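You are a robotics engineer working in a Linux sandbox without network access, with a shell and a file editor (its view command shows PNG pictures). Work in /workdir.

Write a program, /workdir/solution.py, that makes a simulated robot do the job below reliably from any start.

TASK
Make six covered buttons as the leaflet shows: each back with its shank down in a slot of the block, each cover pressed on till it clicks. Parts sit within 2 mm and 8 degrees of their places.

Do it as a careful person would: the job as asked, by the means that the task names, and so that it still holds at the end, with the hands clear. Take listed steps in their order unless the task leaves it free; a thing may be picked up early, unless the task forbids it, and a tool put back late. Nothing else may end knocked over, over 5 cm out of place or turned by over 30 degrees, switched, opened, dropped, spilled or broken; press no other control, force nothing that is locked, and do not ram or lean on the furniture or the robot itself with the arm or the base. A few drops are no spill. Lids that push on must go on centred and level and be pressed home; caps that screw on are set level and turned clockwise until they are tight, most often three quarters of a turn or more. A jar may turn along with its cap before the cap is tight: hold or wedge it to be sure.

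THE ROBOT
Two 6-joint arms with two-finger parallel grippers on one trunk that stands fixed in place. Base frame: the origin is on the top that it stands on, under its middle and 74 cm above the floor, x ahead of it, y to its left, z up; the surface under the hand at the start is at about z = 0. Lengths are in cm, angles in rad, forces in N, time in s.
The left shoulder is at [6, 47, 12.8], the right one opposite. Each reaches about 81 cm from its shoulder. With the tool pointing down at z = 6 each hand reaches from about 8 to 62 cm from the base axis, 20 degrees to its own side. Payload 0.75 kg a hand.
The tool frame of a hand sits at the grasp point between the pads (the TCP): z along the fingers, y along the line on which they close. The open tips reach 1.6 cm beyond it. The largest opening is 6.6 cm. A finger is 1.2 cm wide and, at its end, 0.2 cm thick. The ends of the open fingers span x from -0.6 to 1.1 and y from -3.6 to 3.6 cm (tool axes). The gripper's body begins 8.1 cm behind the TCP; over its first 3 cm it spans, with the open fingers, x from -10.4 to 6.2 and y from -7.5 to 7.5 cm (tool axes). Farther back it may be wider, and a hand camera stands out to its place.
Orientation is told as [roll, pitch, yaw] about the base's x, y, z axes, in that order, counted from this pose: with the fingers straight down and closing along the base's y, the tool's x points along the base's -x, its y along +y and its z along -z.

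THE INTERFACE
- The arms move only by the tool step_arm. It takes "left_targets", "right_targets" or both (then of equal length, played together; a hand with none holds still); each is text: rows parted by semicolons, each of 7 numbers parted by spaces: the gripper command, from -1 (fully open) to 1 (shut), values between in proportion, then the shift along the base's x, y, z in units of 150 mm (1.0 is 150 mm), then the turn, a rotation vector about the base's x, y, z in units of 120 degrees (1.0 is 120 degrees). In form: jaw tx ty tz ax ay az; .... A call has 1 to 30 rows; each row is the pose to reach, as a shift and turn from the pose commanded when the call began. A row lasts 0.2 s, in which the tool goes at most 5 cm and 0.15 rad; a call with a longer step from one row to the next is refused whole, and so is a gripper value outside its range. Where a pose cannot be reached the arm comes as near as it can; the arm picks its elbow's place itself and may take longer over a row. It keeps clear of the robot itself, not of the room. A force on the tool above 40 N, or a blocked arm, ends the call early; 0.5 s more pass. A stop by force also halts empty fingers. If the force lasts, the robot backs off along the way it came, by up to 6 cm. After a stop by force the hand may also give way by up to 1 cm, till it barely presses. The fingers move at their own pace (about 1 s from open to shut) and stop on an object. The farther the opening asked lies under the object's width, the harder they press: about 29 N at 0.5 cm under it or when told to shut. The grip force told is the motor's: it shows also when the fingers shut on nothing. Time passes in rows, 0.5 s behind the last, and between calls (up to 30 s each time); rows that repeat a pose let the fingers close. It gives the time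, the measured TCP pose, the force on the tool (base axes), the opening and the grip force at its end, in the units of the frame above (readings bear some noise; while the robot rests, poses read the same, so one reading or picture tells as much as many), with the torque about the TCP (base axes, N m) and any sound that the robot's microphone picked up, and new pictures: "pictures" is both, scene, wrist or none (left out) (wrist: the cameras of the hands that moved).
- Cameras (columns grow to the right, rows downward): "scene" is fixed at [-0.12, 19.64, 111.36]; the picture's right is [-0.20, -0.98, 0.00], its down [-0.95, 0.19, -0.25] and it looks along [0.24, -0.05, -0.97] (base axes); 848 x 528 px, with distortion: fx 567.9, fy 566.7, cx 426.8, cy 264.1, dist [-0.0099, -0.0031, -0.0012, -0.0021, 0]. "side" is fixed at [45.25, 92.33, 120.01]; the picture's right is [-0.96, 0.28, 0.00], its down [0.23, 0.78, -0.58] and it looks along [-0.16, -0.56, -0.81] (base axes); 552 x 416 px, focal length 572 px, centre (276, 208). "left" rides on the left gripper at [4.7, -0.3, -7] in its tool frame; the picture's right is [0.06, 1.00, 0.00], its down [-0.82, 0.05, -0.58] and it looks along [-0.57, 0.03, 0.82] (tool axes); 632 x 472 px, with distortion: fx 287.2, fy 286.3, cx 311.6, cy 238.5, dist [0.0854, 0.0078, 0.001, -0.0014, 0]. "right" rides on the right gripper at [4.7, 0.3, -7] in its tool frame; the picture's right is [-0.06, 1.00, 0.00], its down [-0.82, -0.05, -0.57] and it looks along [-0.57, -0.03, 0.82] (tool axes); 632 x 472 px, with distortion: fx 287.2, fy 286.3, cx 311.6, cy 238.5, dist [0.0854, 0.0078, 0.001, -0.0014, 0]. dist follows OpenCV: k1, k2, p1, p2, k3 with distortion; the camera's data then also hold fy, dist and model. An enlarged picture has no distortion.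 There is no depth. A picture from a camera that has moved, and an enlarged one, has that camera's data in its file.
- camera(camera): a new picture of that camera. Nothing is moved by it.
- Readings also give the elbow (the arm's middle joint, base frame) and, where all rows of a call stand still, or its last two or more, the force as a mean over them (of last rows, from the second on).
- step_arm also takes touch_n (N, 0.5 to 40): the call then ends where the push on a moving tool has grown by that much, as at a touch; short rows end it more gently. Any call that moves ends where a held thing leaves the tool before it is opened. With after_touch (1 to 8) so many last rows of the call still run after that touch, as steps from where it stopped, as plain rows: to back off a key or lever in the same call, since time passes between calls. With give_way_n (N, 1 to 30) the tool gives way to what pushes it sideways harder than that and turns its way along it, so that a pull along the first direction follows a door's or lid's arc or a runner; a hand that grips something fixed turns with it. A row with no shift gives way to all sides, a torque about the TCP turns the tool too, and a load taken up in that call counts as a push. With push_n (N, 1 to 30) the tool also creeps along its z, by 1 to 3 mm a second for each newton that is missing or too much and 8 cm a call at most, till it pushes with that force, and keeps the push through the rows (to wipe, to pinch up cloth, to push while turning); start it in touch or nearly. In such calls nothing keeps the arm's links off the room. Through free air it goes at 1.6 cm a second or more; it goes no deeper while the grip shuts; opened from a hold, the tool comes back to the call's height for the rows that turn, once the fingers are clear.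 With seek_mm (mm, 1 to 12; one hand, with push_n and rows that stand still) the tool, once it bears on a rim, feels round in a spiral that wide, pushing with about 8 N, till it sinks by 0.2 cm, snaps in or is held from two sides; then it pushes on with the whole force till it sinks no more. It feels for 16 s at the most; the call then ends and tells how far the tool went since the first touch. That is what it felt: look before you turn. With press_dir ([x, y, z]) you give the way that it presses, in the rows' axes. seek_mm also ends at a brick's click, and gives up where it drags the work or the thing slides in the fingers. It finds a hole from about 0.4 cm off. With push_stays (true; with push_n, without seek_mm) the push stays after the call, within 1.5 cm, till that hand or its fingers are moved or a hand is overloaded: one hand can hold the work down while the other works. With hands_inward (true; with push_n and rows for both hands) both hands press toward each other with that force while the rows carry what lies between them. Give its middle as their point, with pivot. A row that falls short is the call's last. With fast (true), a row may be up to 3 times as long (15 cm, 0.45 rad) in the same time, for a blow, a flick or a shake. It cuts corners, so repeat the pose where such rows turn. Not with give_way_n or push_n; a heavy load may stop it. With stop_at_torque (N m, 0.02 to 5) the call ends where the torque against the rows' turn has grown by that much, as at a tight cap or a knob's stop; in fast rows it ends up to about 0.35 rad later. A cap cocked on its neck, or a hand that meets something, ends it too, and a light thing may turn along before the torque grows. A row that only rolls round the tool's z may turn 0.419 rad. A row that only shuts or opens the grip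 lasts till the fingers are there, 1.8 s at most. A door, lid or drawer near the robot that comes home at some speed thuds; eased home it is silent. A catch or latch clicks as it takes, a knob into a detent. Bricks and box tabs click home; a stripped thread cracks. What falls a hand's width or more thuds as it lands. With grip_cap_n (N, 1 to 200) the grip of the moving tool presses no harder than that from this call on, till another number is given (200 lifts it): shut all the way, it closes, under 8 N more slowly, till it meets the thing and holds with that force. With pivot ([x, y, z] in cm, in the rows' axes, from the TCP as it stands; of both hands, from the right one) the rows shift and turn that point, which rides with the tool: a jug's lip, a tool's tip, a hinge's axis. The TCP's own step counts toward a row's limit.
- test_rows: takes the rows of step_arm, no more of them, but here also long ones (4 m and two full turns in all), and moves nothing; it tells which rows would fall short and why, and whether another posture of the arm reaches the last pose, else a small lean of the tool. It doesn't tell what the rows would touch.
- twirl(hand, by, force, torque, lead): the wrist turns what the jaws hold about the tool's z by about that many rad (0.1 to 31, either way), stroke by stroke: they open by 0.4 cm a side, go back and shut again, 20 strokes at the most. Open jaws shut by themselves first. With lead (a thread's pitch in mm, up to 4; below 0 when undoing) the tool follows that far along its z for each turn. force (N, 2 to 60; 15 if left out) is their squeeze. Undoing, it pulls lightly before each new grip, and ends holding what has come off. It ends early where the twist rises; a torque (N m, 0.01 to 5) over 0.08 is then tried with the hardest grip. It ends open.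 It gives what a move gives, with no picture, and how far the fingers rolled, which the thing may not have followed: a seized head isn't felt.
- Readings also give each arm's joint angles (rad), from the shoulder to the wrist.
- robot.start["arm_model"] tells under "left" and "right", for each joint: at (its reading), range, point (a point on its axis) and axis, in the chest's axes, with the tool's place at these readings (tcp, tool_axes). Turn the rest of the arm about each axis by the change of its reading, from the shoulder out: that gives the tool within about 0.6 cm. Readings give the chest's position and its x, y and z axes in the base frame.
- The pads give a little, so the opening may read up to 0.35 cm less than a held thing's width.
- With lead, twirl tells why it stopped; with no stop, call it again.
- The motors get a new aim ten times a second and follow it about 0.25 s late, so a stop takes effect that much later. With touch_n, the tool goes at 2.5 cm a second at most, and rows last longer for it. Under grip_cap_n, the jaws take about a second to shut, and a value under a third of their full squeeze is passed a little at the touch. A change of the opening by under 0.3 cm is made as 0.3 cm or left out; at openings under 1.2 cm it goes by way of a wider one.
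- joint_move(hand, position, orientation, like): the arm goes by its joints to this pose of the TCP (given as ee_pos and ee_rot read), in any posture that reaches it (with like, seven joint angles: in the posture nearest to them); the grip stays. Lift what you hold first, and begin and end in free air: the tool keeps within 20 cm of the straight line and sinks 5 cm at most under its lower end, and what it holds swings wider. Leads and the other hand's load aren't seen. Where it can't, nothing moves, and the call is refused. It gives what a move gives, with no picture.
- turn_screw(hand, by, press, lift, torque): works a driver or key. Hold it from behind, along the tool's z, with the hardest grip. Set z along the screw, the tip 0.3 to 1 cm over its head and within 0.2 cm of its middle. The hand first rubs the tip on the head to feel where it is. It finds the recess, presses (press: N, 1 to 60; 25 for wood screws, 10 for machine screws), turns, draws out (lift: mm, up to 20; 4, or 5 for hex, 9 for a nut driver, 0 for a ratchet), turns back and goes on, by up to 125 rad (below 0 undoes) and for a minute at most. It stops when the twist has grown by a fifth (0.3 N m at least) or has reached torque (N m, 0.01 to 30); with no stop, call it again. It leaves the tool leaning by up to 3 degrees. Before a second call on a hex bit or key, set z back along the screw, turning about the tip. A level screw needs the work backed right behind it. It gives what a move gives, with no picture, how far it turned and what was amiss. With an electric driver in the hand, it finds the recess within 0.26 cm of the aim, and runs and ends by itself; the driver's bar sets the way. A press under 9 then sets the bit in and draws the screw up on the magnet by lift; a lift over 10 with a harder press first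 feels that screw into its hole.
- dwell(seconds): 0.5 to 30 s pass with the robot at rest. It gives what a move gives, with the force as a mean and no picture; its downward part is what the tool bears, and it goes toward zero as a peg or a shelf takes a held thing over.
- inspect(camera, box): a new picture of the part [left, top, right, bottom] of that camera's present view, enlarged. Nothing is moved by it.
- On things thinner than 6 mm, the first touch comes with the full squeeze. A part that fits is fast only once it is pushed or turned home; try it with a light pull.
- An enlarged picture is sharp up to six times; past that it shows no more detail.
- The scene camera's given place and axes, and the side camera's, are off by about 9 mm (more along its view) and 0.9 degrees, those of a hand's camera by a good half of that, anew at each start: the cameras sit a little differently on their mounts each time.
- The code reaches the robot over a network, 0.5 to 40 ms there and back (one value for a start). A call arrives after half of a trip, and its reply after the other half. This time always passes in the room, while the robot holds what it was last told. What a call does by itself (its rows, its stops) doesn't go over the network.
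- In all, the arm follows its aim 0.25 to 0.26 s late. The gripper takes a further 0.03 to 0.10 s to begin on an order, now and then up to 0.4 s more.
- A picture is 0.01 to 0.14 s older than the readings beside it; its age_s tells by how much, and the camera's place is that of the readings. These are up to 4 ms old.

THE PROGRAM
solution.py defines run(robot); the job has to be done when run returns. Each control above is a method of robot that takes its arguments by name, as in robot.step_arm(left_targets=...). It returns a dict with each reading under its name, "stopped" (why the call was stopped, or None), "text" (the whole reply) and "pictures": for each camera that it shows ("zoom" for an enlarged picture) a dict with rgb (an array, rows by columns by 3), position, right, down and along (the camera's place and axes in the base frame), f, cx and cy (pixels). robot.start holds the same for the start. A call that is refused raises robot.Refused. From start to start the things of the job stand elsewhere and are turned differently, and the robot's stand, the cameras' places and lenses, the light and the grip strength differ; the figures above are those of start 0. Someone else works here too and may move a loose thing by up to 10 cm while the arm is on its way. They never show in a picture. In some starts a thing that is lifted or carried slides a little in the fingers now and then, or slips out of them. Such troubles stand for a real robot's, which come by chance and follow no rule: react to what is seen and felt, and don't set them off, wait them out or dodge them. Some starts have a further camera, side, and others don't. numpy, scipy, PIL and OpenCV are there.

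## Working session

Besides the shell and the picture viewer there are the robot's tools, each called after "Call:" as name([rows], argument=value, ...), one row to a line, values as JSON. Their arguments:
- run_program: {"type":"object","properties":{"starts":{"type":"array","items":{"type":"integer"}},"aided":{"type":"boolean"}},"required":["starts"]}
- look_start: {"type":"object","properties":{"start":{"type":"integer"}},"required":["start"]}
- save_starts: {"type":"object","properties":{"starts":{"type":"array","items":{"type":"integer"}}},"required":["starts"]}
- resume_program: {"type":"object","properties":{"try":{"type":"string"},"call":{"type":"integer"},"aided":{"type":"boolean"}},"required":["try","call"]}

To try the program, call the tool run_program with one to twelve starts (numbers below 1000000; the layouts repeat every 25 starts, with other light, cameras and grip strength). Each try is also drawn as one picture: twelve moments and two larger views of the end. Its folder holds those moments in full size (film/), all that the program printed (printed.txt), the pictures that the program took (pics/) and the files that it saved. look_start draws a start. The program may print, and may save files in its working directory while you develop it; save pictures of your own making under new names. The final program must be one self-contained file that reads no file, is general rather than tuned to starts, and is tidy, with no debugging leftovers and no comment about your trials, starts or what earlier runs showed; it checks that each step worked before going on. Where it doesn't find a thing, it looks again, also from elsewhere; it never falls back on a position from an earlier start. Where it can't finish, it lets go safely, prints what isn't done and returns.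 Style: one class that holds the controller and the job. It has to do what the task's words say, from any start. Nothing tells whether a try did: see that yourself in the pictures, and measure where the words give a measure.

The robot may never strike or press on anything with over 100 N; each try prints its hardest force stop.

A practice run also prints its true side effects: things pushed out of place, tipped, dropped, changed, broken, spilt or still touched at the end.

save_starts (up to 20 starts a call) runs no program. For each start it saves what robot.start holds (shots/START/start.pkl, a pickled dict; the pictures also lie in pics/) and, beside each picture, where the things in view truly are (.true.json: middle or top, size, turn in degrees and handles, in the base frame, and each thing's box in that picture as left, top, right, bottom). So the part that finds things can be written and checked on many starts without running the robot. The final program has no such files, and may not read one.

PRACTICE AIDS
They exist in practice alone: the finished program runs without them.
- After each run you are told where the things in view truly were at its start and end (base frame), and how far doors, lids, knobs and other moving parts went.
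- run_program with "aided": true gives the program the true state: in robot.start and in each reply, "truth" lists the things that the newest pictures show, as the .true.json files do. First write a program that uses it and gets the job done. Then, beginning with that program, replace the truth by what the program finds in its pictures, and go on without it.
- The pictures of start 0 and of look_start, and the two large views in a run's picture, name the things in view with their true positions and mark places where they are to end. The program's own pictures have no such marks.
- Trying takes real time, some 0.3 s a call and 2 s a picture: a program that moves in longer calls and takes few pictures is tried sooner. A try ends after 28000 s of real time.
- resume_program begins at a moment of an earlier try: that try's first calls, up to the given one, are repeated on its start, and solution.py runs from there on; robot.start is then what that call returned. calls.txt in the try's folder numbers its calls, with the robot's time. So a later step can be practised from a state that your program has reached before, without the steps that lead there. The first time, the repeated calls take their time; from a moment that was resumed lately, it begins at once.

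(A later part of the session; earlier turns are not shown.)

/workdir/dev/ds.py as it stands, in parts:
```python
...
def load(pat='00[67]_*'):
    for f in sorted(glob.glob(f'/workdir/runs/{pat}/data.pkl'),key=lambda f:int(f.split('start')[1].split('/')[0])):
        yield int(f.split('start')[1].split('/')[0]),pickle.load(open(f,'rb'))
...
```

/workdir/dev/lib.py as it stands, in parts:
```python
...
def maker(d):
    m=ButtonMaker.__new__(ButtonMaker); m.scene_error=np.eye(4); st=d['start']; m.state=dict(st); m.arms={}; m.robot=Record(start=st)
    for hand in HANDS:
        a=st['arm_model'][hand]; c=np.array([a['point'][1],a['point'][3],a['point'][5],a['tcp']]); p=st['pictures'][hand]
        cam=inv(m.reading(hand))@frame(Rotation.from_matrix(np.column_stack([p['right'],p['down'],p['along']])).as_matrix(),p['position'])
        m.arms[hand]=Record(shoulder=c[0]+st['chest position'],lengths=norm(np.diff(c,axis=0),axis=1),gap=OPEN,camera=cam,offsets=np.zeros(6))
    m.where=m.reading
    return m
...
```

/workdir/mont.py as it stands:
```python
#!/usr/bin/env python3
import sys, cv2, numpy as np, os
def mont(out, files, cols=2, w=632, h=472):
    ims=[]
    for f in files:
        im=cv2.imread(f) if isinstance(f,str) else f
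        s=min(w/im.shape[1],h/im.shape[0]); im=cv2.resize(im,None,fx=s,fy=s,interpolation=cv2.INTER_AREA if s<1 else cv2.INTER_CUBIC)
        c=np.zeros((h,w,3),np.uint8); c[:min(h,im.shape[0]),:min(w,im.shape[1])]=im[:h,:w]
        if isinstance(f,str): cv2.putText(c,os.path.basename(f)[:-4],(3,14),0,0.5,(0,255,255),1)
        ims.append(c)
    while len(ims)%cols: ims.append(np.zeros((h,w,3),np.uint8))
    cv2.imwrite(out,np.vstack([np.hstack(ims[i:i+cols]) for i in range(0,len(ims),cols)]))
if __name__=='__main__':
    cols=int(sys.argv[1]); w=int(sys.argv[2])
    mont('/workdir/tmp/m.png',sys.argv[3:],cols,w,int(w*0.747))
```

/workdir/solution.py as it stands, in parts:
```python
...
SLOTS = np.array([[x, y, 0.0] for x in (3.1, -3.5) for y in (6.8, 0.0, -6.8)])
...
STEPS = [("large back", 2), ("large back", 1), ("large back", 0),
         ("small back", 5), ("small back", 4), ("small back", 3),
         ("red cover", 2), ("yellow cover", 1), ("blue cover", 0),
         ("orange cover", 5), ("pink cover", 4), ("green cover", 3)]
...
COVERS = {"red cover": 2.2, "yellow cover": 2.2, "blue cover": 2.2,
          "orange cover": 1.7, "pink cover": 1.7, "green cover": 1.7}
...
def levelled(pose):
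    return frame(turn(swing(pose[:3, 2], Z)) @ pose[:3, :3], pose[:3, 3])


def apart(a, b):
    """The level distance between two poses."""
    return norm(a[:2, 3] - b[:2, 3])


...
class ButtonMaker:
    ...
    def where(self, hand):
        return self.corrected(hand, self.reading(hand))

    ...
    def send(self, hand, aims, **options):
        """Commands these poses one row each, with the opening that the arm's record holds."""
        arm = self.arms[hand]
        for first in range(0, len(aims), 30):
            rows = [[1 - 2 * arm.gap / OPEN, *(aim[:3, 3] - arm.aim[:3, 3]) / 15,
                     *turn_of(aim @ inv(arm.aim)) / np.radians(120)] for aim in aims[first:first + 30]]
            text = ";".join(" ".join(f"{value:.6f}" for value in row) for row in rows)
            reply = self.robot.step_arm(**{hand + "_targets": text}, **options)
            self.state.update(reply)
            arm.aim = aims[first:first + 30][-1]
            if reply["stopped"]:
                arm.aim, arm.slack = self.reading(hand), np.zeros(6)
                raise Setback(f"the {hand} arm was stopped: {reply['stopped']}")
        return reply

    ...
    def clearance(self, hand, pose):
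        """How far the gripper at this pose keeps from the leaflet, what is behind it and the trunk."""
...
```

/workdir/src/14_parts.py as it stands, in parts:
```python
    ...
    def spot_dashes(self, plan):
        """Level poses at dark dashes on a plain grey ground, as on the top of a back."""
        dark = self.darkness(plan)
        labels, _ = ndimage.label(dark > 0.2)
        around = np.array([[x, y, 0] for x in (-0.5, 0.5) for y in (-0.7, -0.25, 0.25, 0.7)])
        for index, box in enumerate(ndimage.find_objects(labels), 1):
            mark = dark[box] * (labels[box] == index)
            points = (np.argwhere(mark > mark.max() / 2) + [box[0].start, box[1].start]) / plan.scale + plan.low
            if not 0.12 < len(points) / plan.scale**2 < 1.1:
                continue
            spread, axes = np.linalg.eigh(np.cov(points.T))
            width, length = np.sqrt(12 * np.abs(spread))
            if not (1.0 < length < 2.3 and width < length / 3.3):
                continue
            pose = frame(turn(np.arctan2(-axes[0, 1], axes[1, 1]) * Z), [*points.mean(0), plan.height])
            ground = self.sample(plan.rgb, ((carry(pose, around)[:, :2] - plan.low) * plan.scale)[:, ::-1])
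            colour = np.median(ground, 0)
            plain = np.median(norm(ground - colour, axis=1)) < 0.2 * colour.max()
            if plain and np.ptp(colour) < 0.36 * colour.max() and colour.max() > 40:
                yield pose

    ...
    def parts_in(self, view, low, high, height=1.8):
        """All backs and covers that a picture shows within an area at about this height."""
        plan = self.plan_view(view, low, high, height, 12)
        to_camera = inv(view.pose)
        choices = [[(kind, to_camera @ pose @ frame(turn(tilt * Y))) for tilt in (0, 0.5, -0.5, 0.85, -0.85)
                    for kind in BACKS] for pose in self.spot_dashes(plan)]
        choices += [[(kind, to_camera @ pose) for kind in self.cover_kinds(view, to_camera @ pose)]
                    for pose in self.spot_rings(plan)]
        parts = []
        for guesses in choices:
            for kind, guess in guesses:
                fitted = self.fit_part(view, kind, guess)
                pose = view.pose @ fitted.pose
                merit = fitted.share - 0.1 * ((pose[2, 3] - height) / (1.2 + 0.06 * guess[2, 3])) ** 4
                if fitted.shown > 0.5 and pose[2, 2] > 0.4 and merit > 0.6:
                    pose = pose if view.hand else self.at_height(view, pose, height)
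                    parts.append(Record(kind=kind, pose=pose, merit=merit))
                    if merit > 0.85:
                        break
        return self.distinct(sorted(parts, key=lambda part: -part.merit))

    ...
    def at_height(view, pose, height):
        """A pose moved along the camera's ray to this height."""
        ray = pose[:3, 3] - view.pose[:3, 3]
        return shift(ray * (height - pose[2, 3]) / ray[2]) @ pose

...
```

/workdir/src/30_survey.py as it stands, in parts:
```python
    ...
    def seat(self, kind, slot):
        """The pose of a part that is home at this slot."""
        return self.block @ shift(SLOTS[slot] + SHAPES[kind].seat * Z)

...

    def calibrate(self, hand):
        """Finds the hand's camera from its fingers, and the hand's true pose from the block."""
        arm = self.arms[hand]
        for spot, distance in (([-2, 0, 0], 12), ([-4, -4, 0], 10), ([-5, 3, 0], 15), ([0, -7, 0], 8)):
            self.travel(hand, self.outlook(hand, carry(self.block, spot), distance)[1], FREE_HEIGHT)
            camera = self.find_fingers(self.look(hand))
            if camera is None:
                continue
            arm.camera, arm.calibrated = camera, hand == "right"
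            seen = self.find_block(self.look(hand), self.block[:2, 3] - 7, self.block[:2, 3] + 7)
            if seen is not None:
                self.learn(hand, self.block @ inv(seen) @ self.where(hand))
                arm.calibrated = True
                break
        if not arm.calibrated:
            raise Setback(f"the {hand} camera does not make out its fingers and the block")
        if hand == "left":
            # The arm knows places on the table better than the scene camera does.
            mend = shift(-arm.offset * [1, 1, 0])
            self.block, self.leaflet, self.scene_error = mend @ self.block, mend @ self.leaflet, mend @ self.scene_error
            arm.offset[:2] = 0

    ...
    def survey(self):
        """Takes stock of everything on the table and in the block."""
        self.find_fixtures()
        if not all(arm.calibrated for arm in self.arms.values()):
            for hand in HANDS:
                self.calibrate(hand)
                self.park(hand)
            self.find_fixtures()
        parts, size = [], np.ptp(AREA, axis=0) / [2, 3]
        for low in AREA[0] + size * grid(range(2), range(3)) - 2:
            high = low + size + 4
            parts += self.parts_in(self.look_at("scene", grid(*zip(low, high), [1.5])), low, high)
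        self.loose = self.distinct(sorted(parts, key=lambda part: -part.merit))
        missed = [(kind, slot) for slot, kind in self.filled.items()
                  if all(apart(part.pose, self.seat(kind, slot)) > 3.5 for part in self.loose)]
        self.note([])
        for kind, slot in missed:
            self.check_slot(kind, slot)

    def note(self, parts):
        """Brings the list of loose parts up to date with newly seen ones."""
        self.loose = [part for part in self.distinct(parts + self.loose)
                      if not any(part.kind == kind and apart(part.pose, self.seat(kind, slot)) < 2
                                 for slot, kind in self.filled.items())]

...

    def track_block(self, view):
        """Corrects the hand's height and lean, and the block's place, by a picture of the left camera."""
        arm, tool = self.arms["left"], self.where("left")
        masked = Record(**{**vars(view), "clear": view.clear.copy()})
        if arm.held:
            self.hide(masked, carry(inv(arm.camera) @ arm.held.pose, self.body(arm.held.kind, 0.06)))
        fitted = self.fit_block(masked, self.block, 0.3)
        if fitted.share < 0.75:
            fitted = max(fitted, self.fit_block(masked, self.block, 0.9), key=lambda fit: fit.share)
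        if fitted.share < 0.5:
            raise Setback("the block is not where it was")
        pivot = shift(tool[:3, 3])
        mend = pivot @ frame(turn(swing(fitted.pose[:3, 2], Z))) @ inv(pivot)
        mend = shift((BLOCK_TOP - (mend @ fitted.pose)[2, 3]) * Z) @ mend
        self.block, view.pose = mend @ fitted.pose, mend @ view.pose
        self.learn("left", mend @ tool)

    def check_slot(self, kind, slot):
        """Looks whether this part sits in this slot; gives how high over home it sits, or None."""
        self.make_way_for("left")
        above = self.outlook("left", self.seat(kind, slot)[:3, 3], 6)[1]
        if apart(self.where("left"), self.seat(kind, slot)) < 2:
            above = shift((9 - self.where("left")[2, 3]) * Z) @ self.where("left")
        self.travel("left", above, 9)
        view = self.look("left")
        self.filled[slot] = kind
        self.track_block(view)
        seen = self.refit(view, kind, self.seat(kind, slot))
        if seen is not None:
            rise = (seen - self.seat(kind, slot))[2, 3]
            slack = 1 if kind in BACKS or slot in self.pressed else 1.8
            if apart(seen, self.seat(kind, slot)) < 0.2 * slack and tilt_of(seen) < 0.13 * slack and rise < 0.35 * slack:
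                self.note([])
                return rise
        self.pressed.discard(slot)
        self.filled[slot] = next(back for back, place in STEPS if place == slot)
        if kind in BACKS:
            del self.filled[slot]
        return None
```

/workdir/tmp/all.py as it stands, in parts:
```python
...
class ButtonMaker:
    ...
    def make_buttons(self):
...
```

View /workdir/tmp/m.png

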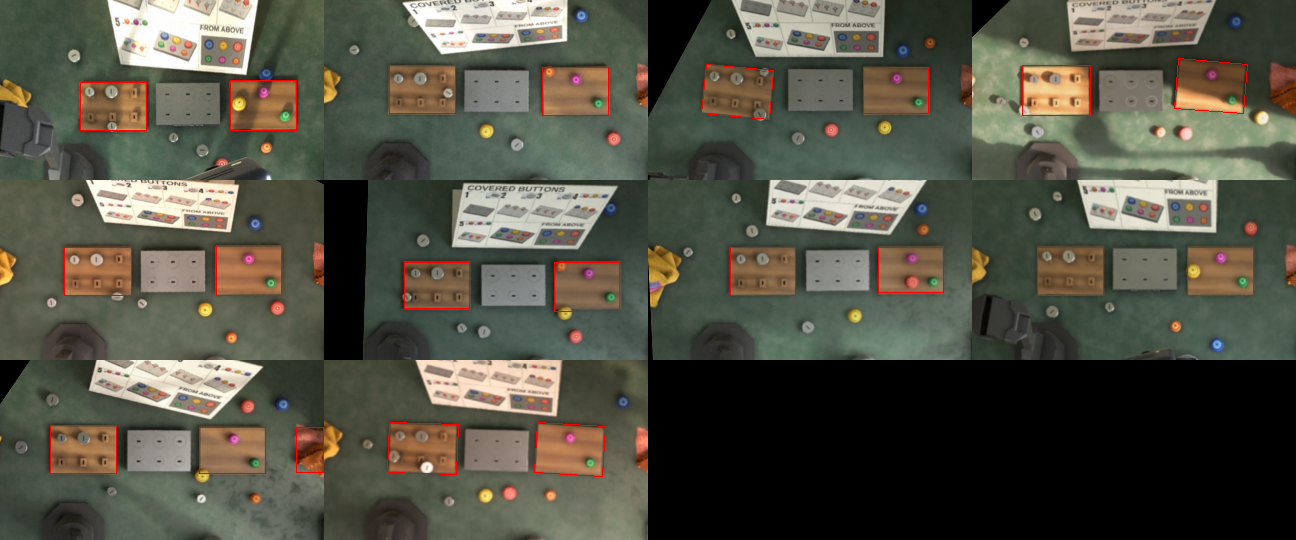

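```bash
cd /workdir && python3 - <<'EOF'
p='src/14_parts.py'; s=open(p).read()
s=s.replace("np.ptp(colour) < 0.36 * colour.max()","np.ptp(colour) < 0.5 * colour.max()")
s=s.replace("pose if view.hand else self.at_height(view, pose, height)","pose if view.hand else self.at_height(view, levelled(pose), height)")
open(p,'w').write(s)
p='src/30_survey.py'; s=open(p).read()
a=s.index("        missed = ["); b=s.index("    def note(")
s=s[:a]+'''        doubtful = [(kind, slot) for slot, kind in self.filled.items()
                    if all(apart(part.pose, self.seat(kind, slot)) > 3.5 for part in self.loose)]
        self.note([])
        for kind, slot in STEPS[:len(SLOTS)]:
            others = [part for part in self.loose
                      if part.kind in COVERS or apart(part.pose, self.seat(kind, slot)) > 0.8]
            if len(others) < len(self.loose) and slot not in self.filled:
                self.loose = others
                doubtful.append((kind, slot))
        for kind, slot in doubtful:
            self.check_slot(kind, slot)

'''+s[b:]
s=s.replace('''            del self.filled[slot]
        return None
''','''            del self.filled[slot]
        middle = self.seat(kind, slot)[:3, 3]
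        self.note(self.parts_in(view, middle[:2] - 4, middle[:2] + 4, middle[2] + 0.5))
        return None
''')
open(p,'w').write(s)
EOF
cat > dev/wrap.py <<'EOF'


import time,pickle,copy,traceback
np.set_printoptions(precision=2,suppress=True,linewidth=250)
LOG=[]; SNAPS=[]
class Spy:
    def __init__(s,r): s.r=r; s.start=r.start; s.Refused=r.Refused; s.n=0; s.last=r.start.get('truth') or []; s.t0=time.time()
    def __getattr__(s,name):
        f=getattr(s.r,name)
        def g(**k):
            o=f(**k); s.n+=1
            if o.get('truth') and name!='step_arm': s.last=o['truth']
            ex={a:b for a,b in o.items() if (a not in s.start and 'mean' not in a and a!='truth' and 'allow' not in a) or (a=='stopped' and b)}
            if ex and name=='step_arm': LOG.append(f'{s.n}     ! {ex}')
            return o
        return g
def fmt(v):
    if isinstance(v,np.ndarray) and v.shape==(4,4): return f"{v[:3,3]}t{np.degrees(np.arccos(min(1,abs(v[2,2])))):.0f}y{np.degrees(np.arctan2(-v[0,1],v[1,1])):.0f}"
    if isinstance(v,Record):
        if hasattr(v,'rgb'): return f'pic{getattr(v,"no","")}'
        if hasattr(v,'share'): return f'share {v.share:.2f} shown {v.shown:.2f} {fmt(v.pose)}'
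        return f"{v.kind}{fmt(v.pose)}m{getattr(v,'merit',0):.2f}"
    if isinstance(v,(list,tuple)): return '('+', '.join(map(fmt,v))+')'
    if isinstance(v,float): return f'{v:.2f}'
    return str(v)
DEPTH=[0]
def wrap(name,pre):
    f=getattr(ButtonMaker,name)
    def g(self,*a,**k):
        head=lambda:f"{self.robot.n} {' '*DEPTH[0]}{name}{fmt(a)}"
        if pre: LOG.append(head()+f' @{time.time()-self.robot.t0:.0f}s')
        DEPTH[0]+=1
        try: o=f(self,*a,**k)
        except Setback as e:
            if not getattr(e,'told',0): e.told=1; LOG.append(head()+f' SETBACK {e}')
            raise
        finally: DEPTH[0]-=1
        x=''
        if name=='nudge': x=fmt(self.where(a[0])); o_=''
        elif name=='set_gap': x=f"{self.state[a[0]+'_finger_gap']} {fmt(self.where(a[0]))} room {self.clearance(a[0],self.where(a[0])):.1f}"
        elif name=='survey': x=fmt(self.loose)+' leaflet '+fmt(self.leaflet)
        elif name=='calibrate': arm=self.arms[a[0]]; x=f'{arm.offset} {np.degrees(arm.twist)} {arm.camera[:3,3]}'
        elif name=='track_block': arm=self.arms['left']; x=f'{fmt(self.block)} {arm.offset} {np.degrees(arm.twist)} held {fmt(arm.held)}'
        elif name=='check_slot':
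            c=[t for t in self.robot.last if t['name'].replace('button ','')==a[0]]
            if c: t=min(c,key=lambda t:norm(t['centre']-self.seat(*a)[:3,3])); x=f"TRUE {t['centre']} {t['tilt']}"
        if not pre or x or o is not None: LOG.append(head()+f" -> {'' if isinstance(o,dict) or o is None and x else fmt(o)} {x}")
        return o
    setattr(ButtonMaker,name,g)
for n in 'do_step survey sweep pick lay_down insert press check_slot calibrate turn_over'.split():
    if hasattr(ButtonMaker,n): wrap(n,True)
for n in 'nudge set_gap refit fit_block track_block glance plan_grasp feel_in find_fingers'.split(): wrap(n,False)
_look=ButtonMaker.look
def look(self,camera,box=None):
    v=_look(self,camera,box); v.no=len(SNAPS)
    st={k:copy.deepcopy(x) for k,x in vars(self).items() if k not in('robot','state')}; st['state']={k:x for k,x in self.state.items() if k not in('pictures','truth','text','arm_model')}
    SNAPS.append(dict(n=self.robot.n,self=st,view={k:copy.deepcopy(x) for k,x in vars(v).items() if k not in('rgb','clear')},clear=np.packbits(v.clear>0),truth=self.robot.last))
    return v
ButtonMaker.look=look
def run(robot):
    r=Spy(robot)
    try: ButtonMaker(r).make_buttons()
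    finally:
        print(f'{time.time()-r.t0:.0f} s real, {len(SNAPS)} pictures')
        open('log.txt','w').write('\n'.join(LOG)+'\n'); pickle.dump(SNAPS,open('snaps.pkl','wb'))
EOF
cat >> dev/lib.py <<'EOF'
_C={}
def snap(run,no):
    d=glob.glob(f'/workdir/runs/{run}')[0]
    if d not in _C: _C[d]=pickle.load(open(d+'/snaps.pkl','rb')),sorted(glob.glob(d+'/pics/*zoom.png'),key=lambda f:int(f.split('/')[-1].split('_')[0]))
    S,F=_C[d]; s=S[no]; import copy; s=copy.deepcopy(s); m=ButtonMaker.__new__(ButtonMaker); vars(m).update(s['self'])
    rgb=cv2.imread(F[no])[:,:,::-1].astype(np.float32)
    v=Record(**s['view'],rgb=cv2.GaussianBlur(rgb,(0,0),.8),clear=np.unpackbits(s['clear'])[:rgb[...,0].size].reshape(rgb.shape[:2]).astype(np.float32)); v.truth=s['truth']; v.file=F[no]
    return m,v
EOF
cat > pic.py <<'EOF'
#!/usr/bin/env python3
# ./pic.py cols width run:no,no,... run:no
import sys,glob,cv2
from mont import mont
ims=[]
for a in sys.argv[3:]:
    r,ns=a.split(':'); F=sorted(glob.glob(f'/workdir/runs/{r}/pics/*zoom.png'),key=lambda f:int(f.split('/')[-1].split('_')[0]))
    for n in ns.split(','):
        im=cv2.imread(F[int(n)]); cv2.putText(im,f'{r}:{n}',(4,24),0,.8,(0,255,255),2); ims.append(im)
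mont('/workdir/tmp/m.png',ims,int(sys.argv[1]),int(sys.argv[2]),int(int(sys.argv[2])*.747))
EOF
chmod +x pic.py; (cd dev; python3 test_scene.py | grep -E 'MISS|WRONG' | sed "s/'tilt[^']*',\? \?//g"); cat src/*.py dev/wrap.py > solution.py; python3 -c "import solution"; df -h /workdir | tail -1
```

```text
3 3 min 0.73 ['WRONG large back [ 37. -34.] 0.70', 'MISS large button back [56.6, 41.7, 0.8] 0']
9 3 min 0.76 ['WRONG large back [30. 19.] 0.71']
24 2 min 0.72 ['WRONG small back [ 36. -34.] 0.71']
/dev/vda        252G  2.8G   79G   4% /
```

Call:
run_program(starts=[4,9,3], aided=true)

```text
start 4: the program ran to its end; ended at 850 s after 508 calls; force stops 0; side effects: none; picture: runs/013_start4/film.png
truly, at the start (base frame, cm): large button back middle [43.1, 56.8, 0.8], turned -86.0 degrees; large button back middle [37.7, 39.0, 1.6], turned 0.0 degrees; large button back middle [33.9, 56.5, 0.8], turned -103.0 degrees; small button back middle [37.7, 46.2, 1.6], turned 0.0 degrees; small button back middle [30.2, 29.2, 1.6], turned -58.0 degrees; small button back middle [47.9, 41.4, 0.8], turned -29.0 degrees; blue button cover middle [19.3, -21.0, 0.7], turned -130.0 degrees; yellow button cover middle [36.1, -3.4, 1.5], turned -172.0 degrees; red button cover middle [15.6, -5.4, 0.7], turned -24.0 degrees; green button cover middle [30.7, -20.5, 1.5], turned -90.0 degrees; pink button cover middle [38.6, -13.3, 1.5], turned -90.0 degrees; orange button cover middle [29.4, -13.1, 1.5], turned 32.0 degrees; cover board middle [34.6, -13.3, 0.4], turned -90.0 degrees; button block middle [33.7, 14.0, 1.0], turned -90.0 degrees; back board middle [33.7, 39.0, 0.8], turned -90.0 degrees; button leaflet middle [58.5, 15.0, 13.3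], turned -95.0 degrees
truly, at the end (base frame, cm): large button back middle [36.8, 20.9, 2.0], turned -89.0 degrees; large button back middle [36.8, 7.3, 2.0], turned 90.0 degrees; large button back middle [36.8, 14.0, 2.0], turned -90.0 degrees; small button back middle [30.2, 20.9, 2.0], turned 90.0 degrees; small button back middle [30.2, 7.2, 2.0], turned -90.0 degrees; small button back middle [30.2, 14.0, 2.0], turned -90.0 degrees; blue button cover middle [36.8, 20.9, 2.8], turned -10.0 degrees; yellow button cover middle [36.8, 14.0, 2.8], turned -158.0 degrees; red button cover middle [36.8, 7.3, 2.8], turned 97.0 degrees; green button cover middle [30.2, 20.9, 2.8], turned 58.0 degrees; pink button cover middle [30.2, 14.0, 2.8], turned -47.0 degrees; orange button cover middle [30.2, 7.2, 2.8], turned 45.0 degrees; orange neckerchief middle [36.4, -47.3, 2.0], its own corners [[34.8, -60.5, 0.1], [40.9, -47.4, 0.1], [42.8, -33.0, 0.1], [24.0, -45.4, 0.1]], 24% lying open; back board middle [33.8, 38.8, 0.8], turned -90.0 degrees; yellow t-shirt middle [32.5, 78.0, 2.2], its own corners (two of the hem, then the upper outer ends) [[37.5, 80.4, 0.3], [32.1, 77.4, 0.2], [29.2, 84.2, 0.1], [36.9, 66.5, 0.1]], the middle of its top edge [28.0, 74.5, 0.2], 22% lying open; button block middle [33.7, 14.0, 1.0], turned -90.0 degrees
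Setback: the red cover is gone from under the hand.
Setback: the red cover is gone from under the hand.
All six buttons are made.
832 s real, 111 pictures

start 9: the program ran to its end; ended at 1015 s after 577 calls; force stops 0; side effects: none; picture: runs/013_start9/film.png
truly, at the start (base frame, cm): large button back middle [19.9, 50.3, 0.8], turned 34.0 degrees; large button back middle [37.7, 44.0, 1.6], turned 0.0 degrees; large button back middle [27.3, 54.3, 1.6], turned -136.0 degrees; small button back middle [37.7, 51.2, 1.6], turned 0.0 degrees; small button back middle [50.0, 54.7, 0.8], turned 74.0 degrees; small button back middle [30.2, 62.5, 0.8], turned -26.0 degrees; blue button cover middle [56.5, -16.1, 0.7], turned 62.0 degrees; yellow button cover middle [24.3, -24.5, 0.7], turned -76.0 degrees; red button cover middle [19.2, 0.8, 0.7], turned -64.0 degrees; green button cover middle [30.4, -14.4, 1.5], turned -95.0 degrees; pink button cover middle [39.0, -8.0, 1.5], turned -95.0 degrees; orange button cover middle [19.6, 9.2, 0.7], turned 2.0 degrees; orange neckerchief middle [36.4, -42.4, 2.0], its own corners [[34.7, -55.5, 0.1], [40.9, -42.5, 0.1], [42.8, -28.0, 0.1], [24.0, -40.4, 0.1]], 24% lying open; back board middle [33.7, 44.0, 0.8], turned -90.0 degrees; button block middle [33.7, 19.0, 1.0], turned -90.0 degrees; button leaflet middle [57.6, 18.3, 13.3], turned -87.0 degrees
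truly, at the end (base frame, cm): large button back middle [19.9, 50.3, 0.8], turned 34.0 degrees; large button back middle [36.8, 12.2, 2.0], turned 90.0 degrees; large button back middle [36.8, 19.0, 2.0], turned -89.0 degrees; small button back middle [30.2, 12.2, 2.0], turned -90.0 degrees; small button back middle [30.2, 19.0, 2.0], turned 91.0 degrees; small button back middle [30.2, 25.8, 2.0], turned -90.0 degrees; blue button cover middle [56.5, -16.1, 0.7], turned 62.0 degrees; yellow button cover middle [36.8, 19.0, 2.8], turned -11.0 degrees; red button cover middle [36.8, 12.2, 2.8], turned -33.0 degrees; green button cover middle [30.2, 25.8, 2.8], turned 86.0 degrees; pink button cover middle [30.2, 19.0, 2.8], turned -79.0 degrees; orange button cover middle [30.2, 12.2, 2.8], turned 95.0 degrees; orange neckerchief middle [36.4, -42.4, 2.0], its own corners [[34.7, -55.5, 0.1], [40.9, -42.5, 0.1], [42.8, -28.0, 0.1], [24.0, -40.4, 0.1]], 24% lying open; back board middle [33.8, 44.0, 0.8], turned -90.0 degrees; button block middle [33.7, 19.0, 1.0], turned -90.0 degrees; yellow t-shirt middle [32.5, 83.0, 2.2], its own corners (two of the hem, then the upper outer ends) [[37.5, 85.3, 0.3], [32.1, 82.4, 0.2], [29.3, 89.2, 0.1], [36.9, 71.5, 0.1]], the middle of its top edge [28.0, 79.5, 0.2], 22% lying open
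Setback: the fingers do not get down beside the large back.
Setback: row 1 steps farther than a row can; nothing moved.
Setback: the left arm was stopped: stopped in row 13 (left hand): the arm was blocked (arm near the robot's body); the commanded pose is now the measured one.
Setback: the large back is not where it was seen.
Setback: the large back is not where it was seen.
Setback: the large back is not where it was seen.
Setback: the large back is not where it was seen.
Setback: the large back is not where it was seen.
Setback: the yellow cover is not where it was seen.
Setback: the yellow cover is not where it was seen.
Not done: large back (slot 1), blue cover (slot 1)
971 s real, 197 pictures

start 3: the program ran to its end; ended at 807 s after 486 calls; force stops 0; side effects: none; picture: runs/013_start3/film.png
truly, at the start (base frame, cm): large button back middle [56.6, 41.7, 0.8], turned 140.0 degrees; large button back middle [37.7, 39.0, 1.6], turned 0.0 degrees; large button back middle [16.0, 7.2, 0.8], turned -46.0 degrees; small button back middle [37.7, 46.2, 1.6], turned 0.0 degrees; small button back middle [32.8, 30.0, 1.5], turned 62.0 degrees; small button back middle [46.9, 61.2, 0.8], turned -85.0 degrees; blue button cover middle [58.7, -13.9, 0.7], turned -154.0 degrees; yellow button cover middle [20.2, 17.4, 0.7], turned 130.0 degrees; red button cover middle [17.9, -24.8, 0.7], turned 63.0 degrees; green button cover middle [29.8, -19.6, 1.5], turned -89.0 degrees; pink button cover middle [37.6, -12.2, 1.5], turned -89.0 degrees; orange button cover middle [40.1, -3.3, 1.5], turned -50.0 degrees; cover board middle [33.6, -12.3, 0.4], turned -89.0 degrees; button block middle [33.7, 14.0, 1.0], turned -90.0 degrees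; button leaflet middle [57.5, 12.7, 13.3], turned -84.0 degrees; back board middle [33.7, 39.0, 0.8], turned -90.0 degrees
truly, at the end (base frame, cm): large button back middle [36.8, 20.8, 2.0], turned 90.0 degrees; large button back middle [36.8, 14.0, 2.0], turned 90.0 degrees; large button back middle [36.8, 7.2, 2.0], turned 90.0 degrees; small button back middle [30.2, 14.0, 2.0], turned 90.0 degrees; small button back middle [30.2, 7.2, 2.0], turned 90.0 degrees; small button back middle [30.2, 20.8, 2.0], turned -90.0 degrees; blue button cover middle [36.8, 20.8, 2.8], turned 57.0 degrees; yellow button cover middle [36.8, 14.0, 2.8], turned 145.0 degrees; red button cover middle [36.8, 7.2, 2.8], turned 123.0 degrees; green button cover middle [30.2, 20.8, 2.8], turned -30.0 degrees; pink button cover middle [30.2, 14.0, 2.8], turned -44.0 degrees; orange button cover middle [30.2, 7.2, 2.8], turned -5.0 degrees; orange neckerchief middle [36.4, -47.4, 2.0], its own corners [[34.7, -60.5, 0.1], [40.9, -47.5, 0.1], [42.8, -33.0, 0.1], [24.0, -45.4, 0.1]], 24% lying open; back board middle [33.6, 39.0, 0.8], turned -90.0 degrees; yellow t-shirt middle [32.5, 78.0, 2.2], its own corners (two of the hem, then the upper outer ends) [[37.5, 80.3, 0.3], [32.1, 77.4, 0.2], [29.3, 84.2, 0.1], [36.9, 66.5, 0.1]], the middle of its top edge [28.0, 74.5, 0.2], 22% lying open; button block middle [33.7, 14.0, 1.0], turned -90.0 degrees
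All six buttons are made.
786 s real, 92 pictures
```

View /workdir/runs/013_start3/film.png

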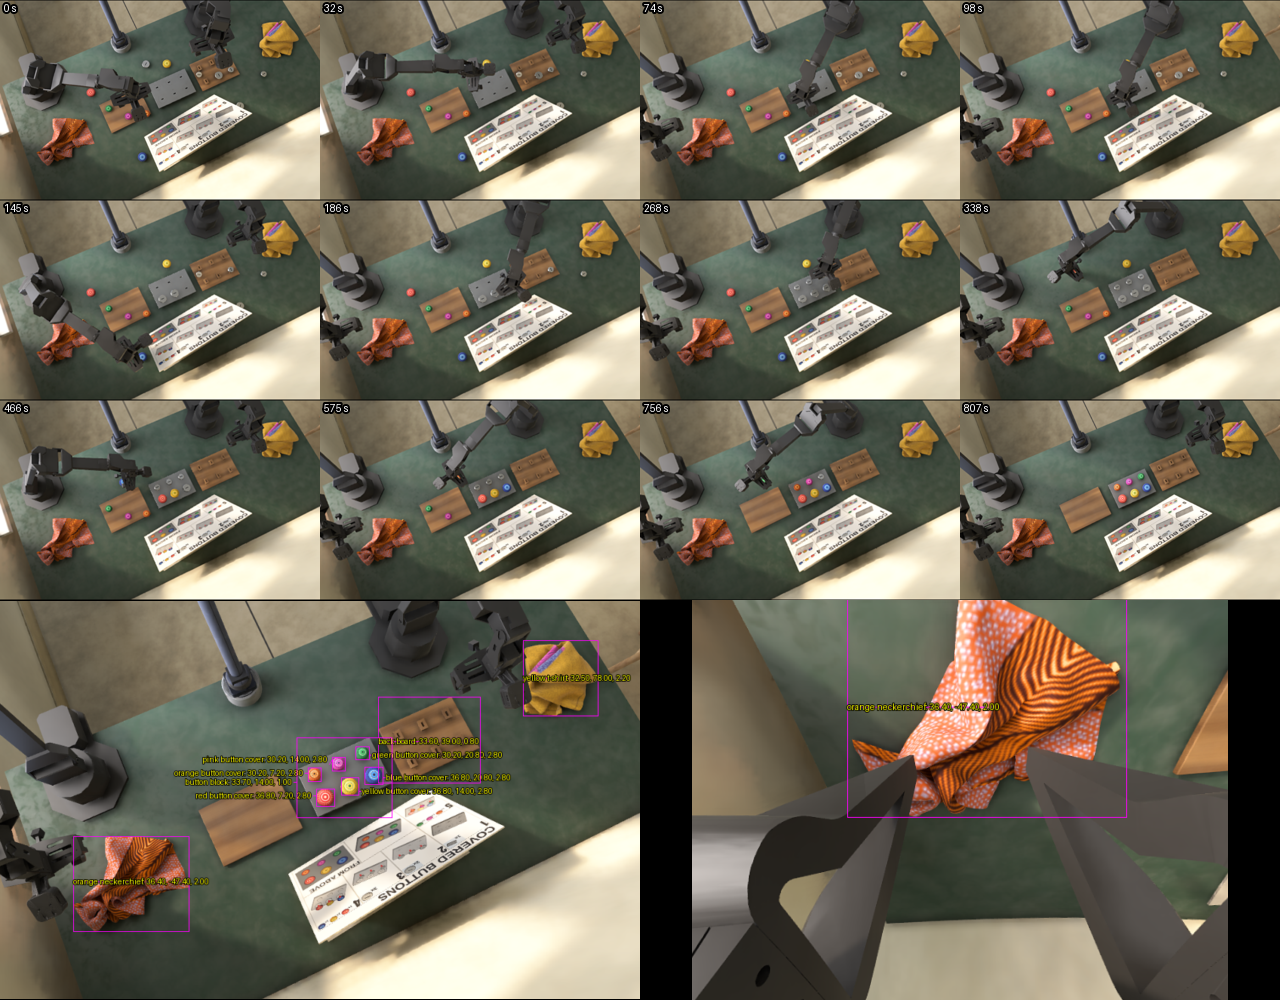

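```bash
cd /workdir; grep -B5 SETBACK runs/013_start4/log.txt | cut -c1-230; echo; grep -v nudge runs/013_start9/log.txt | grep -B3 -E 'SETBACK|!.*(stopped|reach|near)' | cut -c1-230 | head -60
```

```text
176  pick(left, red cover[16.05 -4.86  1.8 ]t0y6m0.97) @261s
176   plan_grasp(left, red cover[16.05 -4.86  1.8 ]t0y6m0.97) -> (0.01, [16.08 -5.19  2.2 ]t0y-84) 
178   glance(left, [16.05 -4.86  1.8 ], 8) -> (red cover[16.08 -4.88  1.31]t1y-1m0.96) 
178   plan_grasp(left, red cover[16.08 -4.88  1.31]t1y-1m0.96) -> (0.03, [16.16 -5.21  1.71]t1y-76) 
180   refit(pic45, red cover, [16.08 -4.88  1.31]t1y-1) -> None 
180   pick(left, red cover[16.05 -4.86  1.8 ]t0y6m0.97) SETBACK the red cover is gone from under the hand
--
190  pick(left, red cover[16.05 -4.86  1.8 ]t0y6m0.97) @288s
190   plan_grasp(left, red cover[16.05 -4.86  1.8 ]t0y6m0.97) -> (0.29, [16.36 -4.75  2.2 ]t0y21) 
194   glance(left, [16.05 -4.86  1.8 ], 8) -> (red cover[16.16 -4.88  1.34]t1y-2m0.96) 
194   plan_grasp(left, red cover[16.16 -4.88  1.34]t1y-2m0.96) -> (0.34, [16.47 -4.8   1.74]t1y13) 
196   refit(pic55, red cover, [16.16 -4.88  1.34]t1y-2) -> None 
196   pick(left, red cover[16.05 -4.86  1.8 ]t0y6m0.97) SETBACK the red cover is gone from under the hand

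44   plan_grasp(left, large back[20.19 50.57  1.8 ]t0y125m0.79) -> (0.82, [20.49 50.42  2.6 ]t0y-25) 
46   glance(left, [20.19 50.57  1.8 ], 8) -> (large back[19.98 49.9   1.49]t1y124m0.86) 
46   plan_grasp(left, large back[19.98 49.9   1.49]t1y124m0.86) -> (0.82, [20.29 49.75  2.28]t1y-26) 
47     ! {'left hand out of reach, approached as far as the arm can': "row 6 (row 6: the arm would meet the robot's body; short by 1.2 cm and 0.0 rad)"}
48   refit(pic20, large back, [19.98 49.9   1.49]t1y124) -> [19.99 49.97  1.43]t2y124 
49     ! {'left hand out of reach, approached as far as the arm can': "row 1 (row 1: the arm would meet the robot's body; short by 0.4 cm and 0.0 rad)"}
50     ! {'left hand out of reach, approached as far as the arm can': "row 1 (row 1: the arm would meet the robot's body; short by 0.6 cm and 0.0 rad)"}
51     ! {'left hand out of reach, approached as far as the arm can': "row 1 (row 1: the arm would meet the robot's body; short by 0.6 cm and 0.0 rad)"}
52     ! {'left hand out of reach, approached as far as the arm can': "row 1 (row 1: the arm would meet the robot's body; short by 0.8 cm and 0.0 rad)"}
53     ! {'left hand out of reach, approached as far as the arm can': "row 1 (row 1: the arm would meet the robot's body; short by 1.8 cm and 0.07 rad)"}
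54     ! {'left hand out of reach, approached as far as the arm can': "row 1 (row 1: the arm would meet the robot's body; short by 2.0 cm and 0.07 rad)"}
55     ! {'left hand out of reach, approached as far as the arm can': "row 1 (row 1: the arm would meet the robot's body; short by 1.9 cm and 0.07 rad)"}
56   pick(left, large back[20.19 50.57  1.8 ]t0y125m0.79) SETBACK the fingers do not get down beside the large back
--
88  plan_grasp(right, large back[20.53 49.82  1.59]t1y123m0.91) -> (inf, None) 
88  pick(left, large back[20.53 49.82  1.59]t1y123m0.91) @141s
88   plan_grasp(left, large back[20.53 49.82  1.59]t1y123m0.91) -> (1.63, [20.69 50.12  2.39]t1y63) 
89     ! {'left hand out of reach, approached as far as the arm can': "row 28 (row 28: the arm would meet the robot's body; short by 1.6 cm and 0.0 rad)"}
90   glance(left, [20.53 49.82  1.59], 8) -> (large back[19.89 50.06  1.66]t1y125m0.83) 
90   plan_grasp(left, large back[19.89 50.06  1.66]t1y125m0.83) -> (2.05, [20.13 50.54  2.39]t10y65) 
91     ! {'left hand out of reach, approached as far as the arm can': "row 3 (row 3: the arm would meet the robot's body; short by 0.6 cm and 0.087 rad)"}
92   refit(pic35, large back, [19.89 50.06  1.66]t1y125) -> [19.91 50.09  1.67]t1y124 
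93     ! {'left hand out of reach, approached as far as the arm can': "row 2 (row 2: the arm would meet the robot's body; short by 0.5 cm and 0.017 rad)"}
94     ! {'left hand out of reach, approached as far as the arm can': "row 1 (row 1: the arm would meet the robot's body; short by 0.9 cm and 0.035 rad)"}
95     ! {'left hand out of reach, approached as far as the arm can': "row 1 (row 1: the arm would meet the robot's body; short by 0.8 cm and 0.035 rad)"}
96     ! {'left hand out of reach, approached as far as the arm can': "row 1 (row 1: the arm would meet the robot's body; short by 0.9 cm and 0.035 rad)"}
--
105  plan_grasp(right, large back[20.19 50.57  1.8 ]t0y125m0.78) -> (inf, None) 
105  pick(left, large back[20.19 50.57  1.8 ]t0y125m0.78) @161s
105   plan_grasp(left, large back[20.19 50.57  1.8 ]t0y125m0.78) -> (1.77, [20.34 50.87  2.6 ]t0y65) 
106     ! {'stopped': "stopped in row 13 (left hand): the arm was blocked (arm near the robot's body); the commanded pose is now the measured one", 'left hand out of reach, approached as far as the arm can': "row 13 (row 13: the a
106   pick(left, large back[20.19 50.57  1.8 ]t0y125m0.78) SETBACK the left arm was stopped: stopped in row 13 (left hand): the arm was blocked (arm near the robot's body); the commanded pose is now the measured one
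--
133   plan_grasp(left, large back[35.86 26.11  4.16]t2y-1m0.81) -> (0.07, [36.22 26.1   4.95]t2y-1) 
134     ! {'stops so far': 1}
135   glance(left, [35.86 26.11  4.16], 8) -> () 
135   pick(left, large back[35.86 26.11  4.16]t2y-1m0.81) SETBACK the large back is not where it was seen
--
163     ! {'stops so far': 1}
164     ! {'stops so far': 1}
165   glance(left, [35.86 26.09  4.15], 8) -> (small back[31.79 26.18  4.04]t2y1m0.73) 
165   pick(left, large back[35.86 26.09  4.15]t2y1m0.80) SETBACK the large back is not where it was seen
--
194   plan_grasp(left, large back[35.88 26.07  4.14]t2y-2m0.79) -> (1.91, [35.89 25.74  4.94]t2y-92) 
195     ! {'stops so far': 1}
196   glance(left, [35.88 26.07  4.14], 8) -> () 
196   pick(left, large back[35.88 26.07  4.14]t2y-2m0.79) SETBACK the large back is not where it was seen
--
207     ! {'stops so far': 1}
207   plan_grasp(right, large back[  3.98 -35.79   1.8 ]t0y92m0.67) -> (2.34, [  3.96 -35.09   2.44]t17y92) 
208     ! {'stops so far': 1}
209     ! {'right hand out of reach, approached as far as the arm can': "row 1 (row 1: the arm would meet the robot's body; short by 0.9 cm and 0.0 rad)", 'stops so far': 1}
210   glance(right, [  3.98 -35.79   1.8 ], 8) -> () 
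210   pick(right, large back[  3.98 -35.79   1.8 ]t0y92m0.67) SETBACK the large back is not where it was seen
--
222   plan_grasp(right, large back[ 37.45 -27.87   1.8 ]t0y-7m0.68) -> (0.07, [ 37.77 -27.91   2.6 ]t0y-7) 
223     ! {'stops so far': 1}
224   glance(right, [ 37.45 -27.87   1.8 ], 8) -> () 
224   pick(right, large back[ 37.45 -27.87   1.8 ]t0y-7m0.68) SETBACK the large back is not where it was seen
--
```

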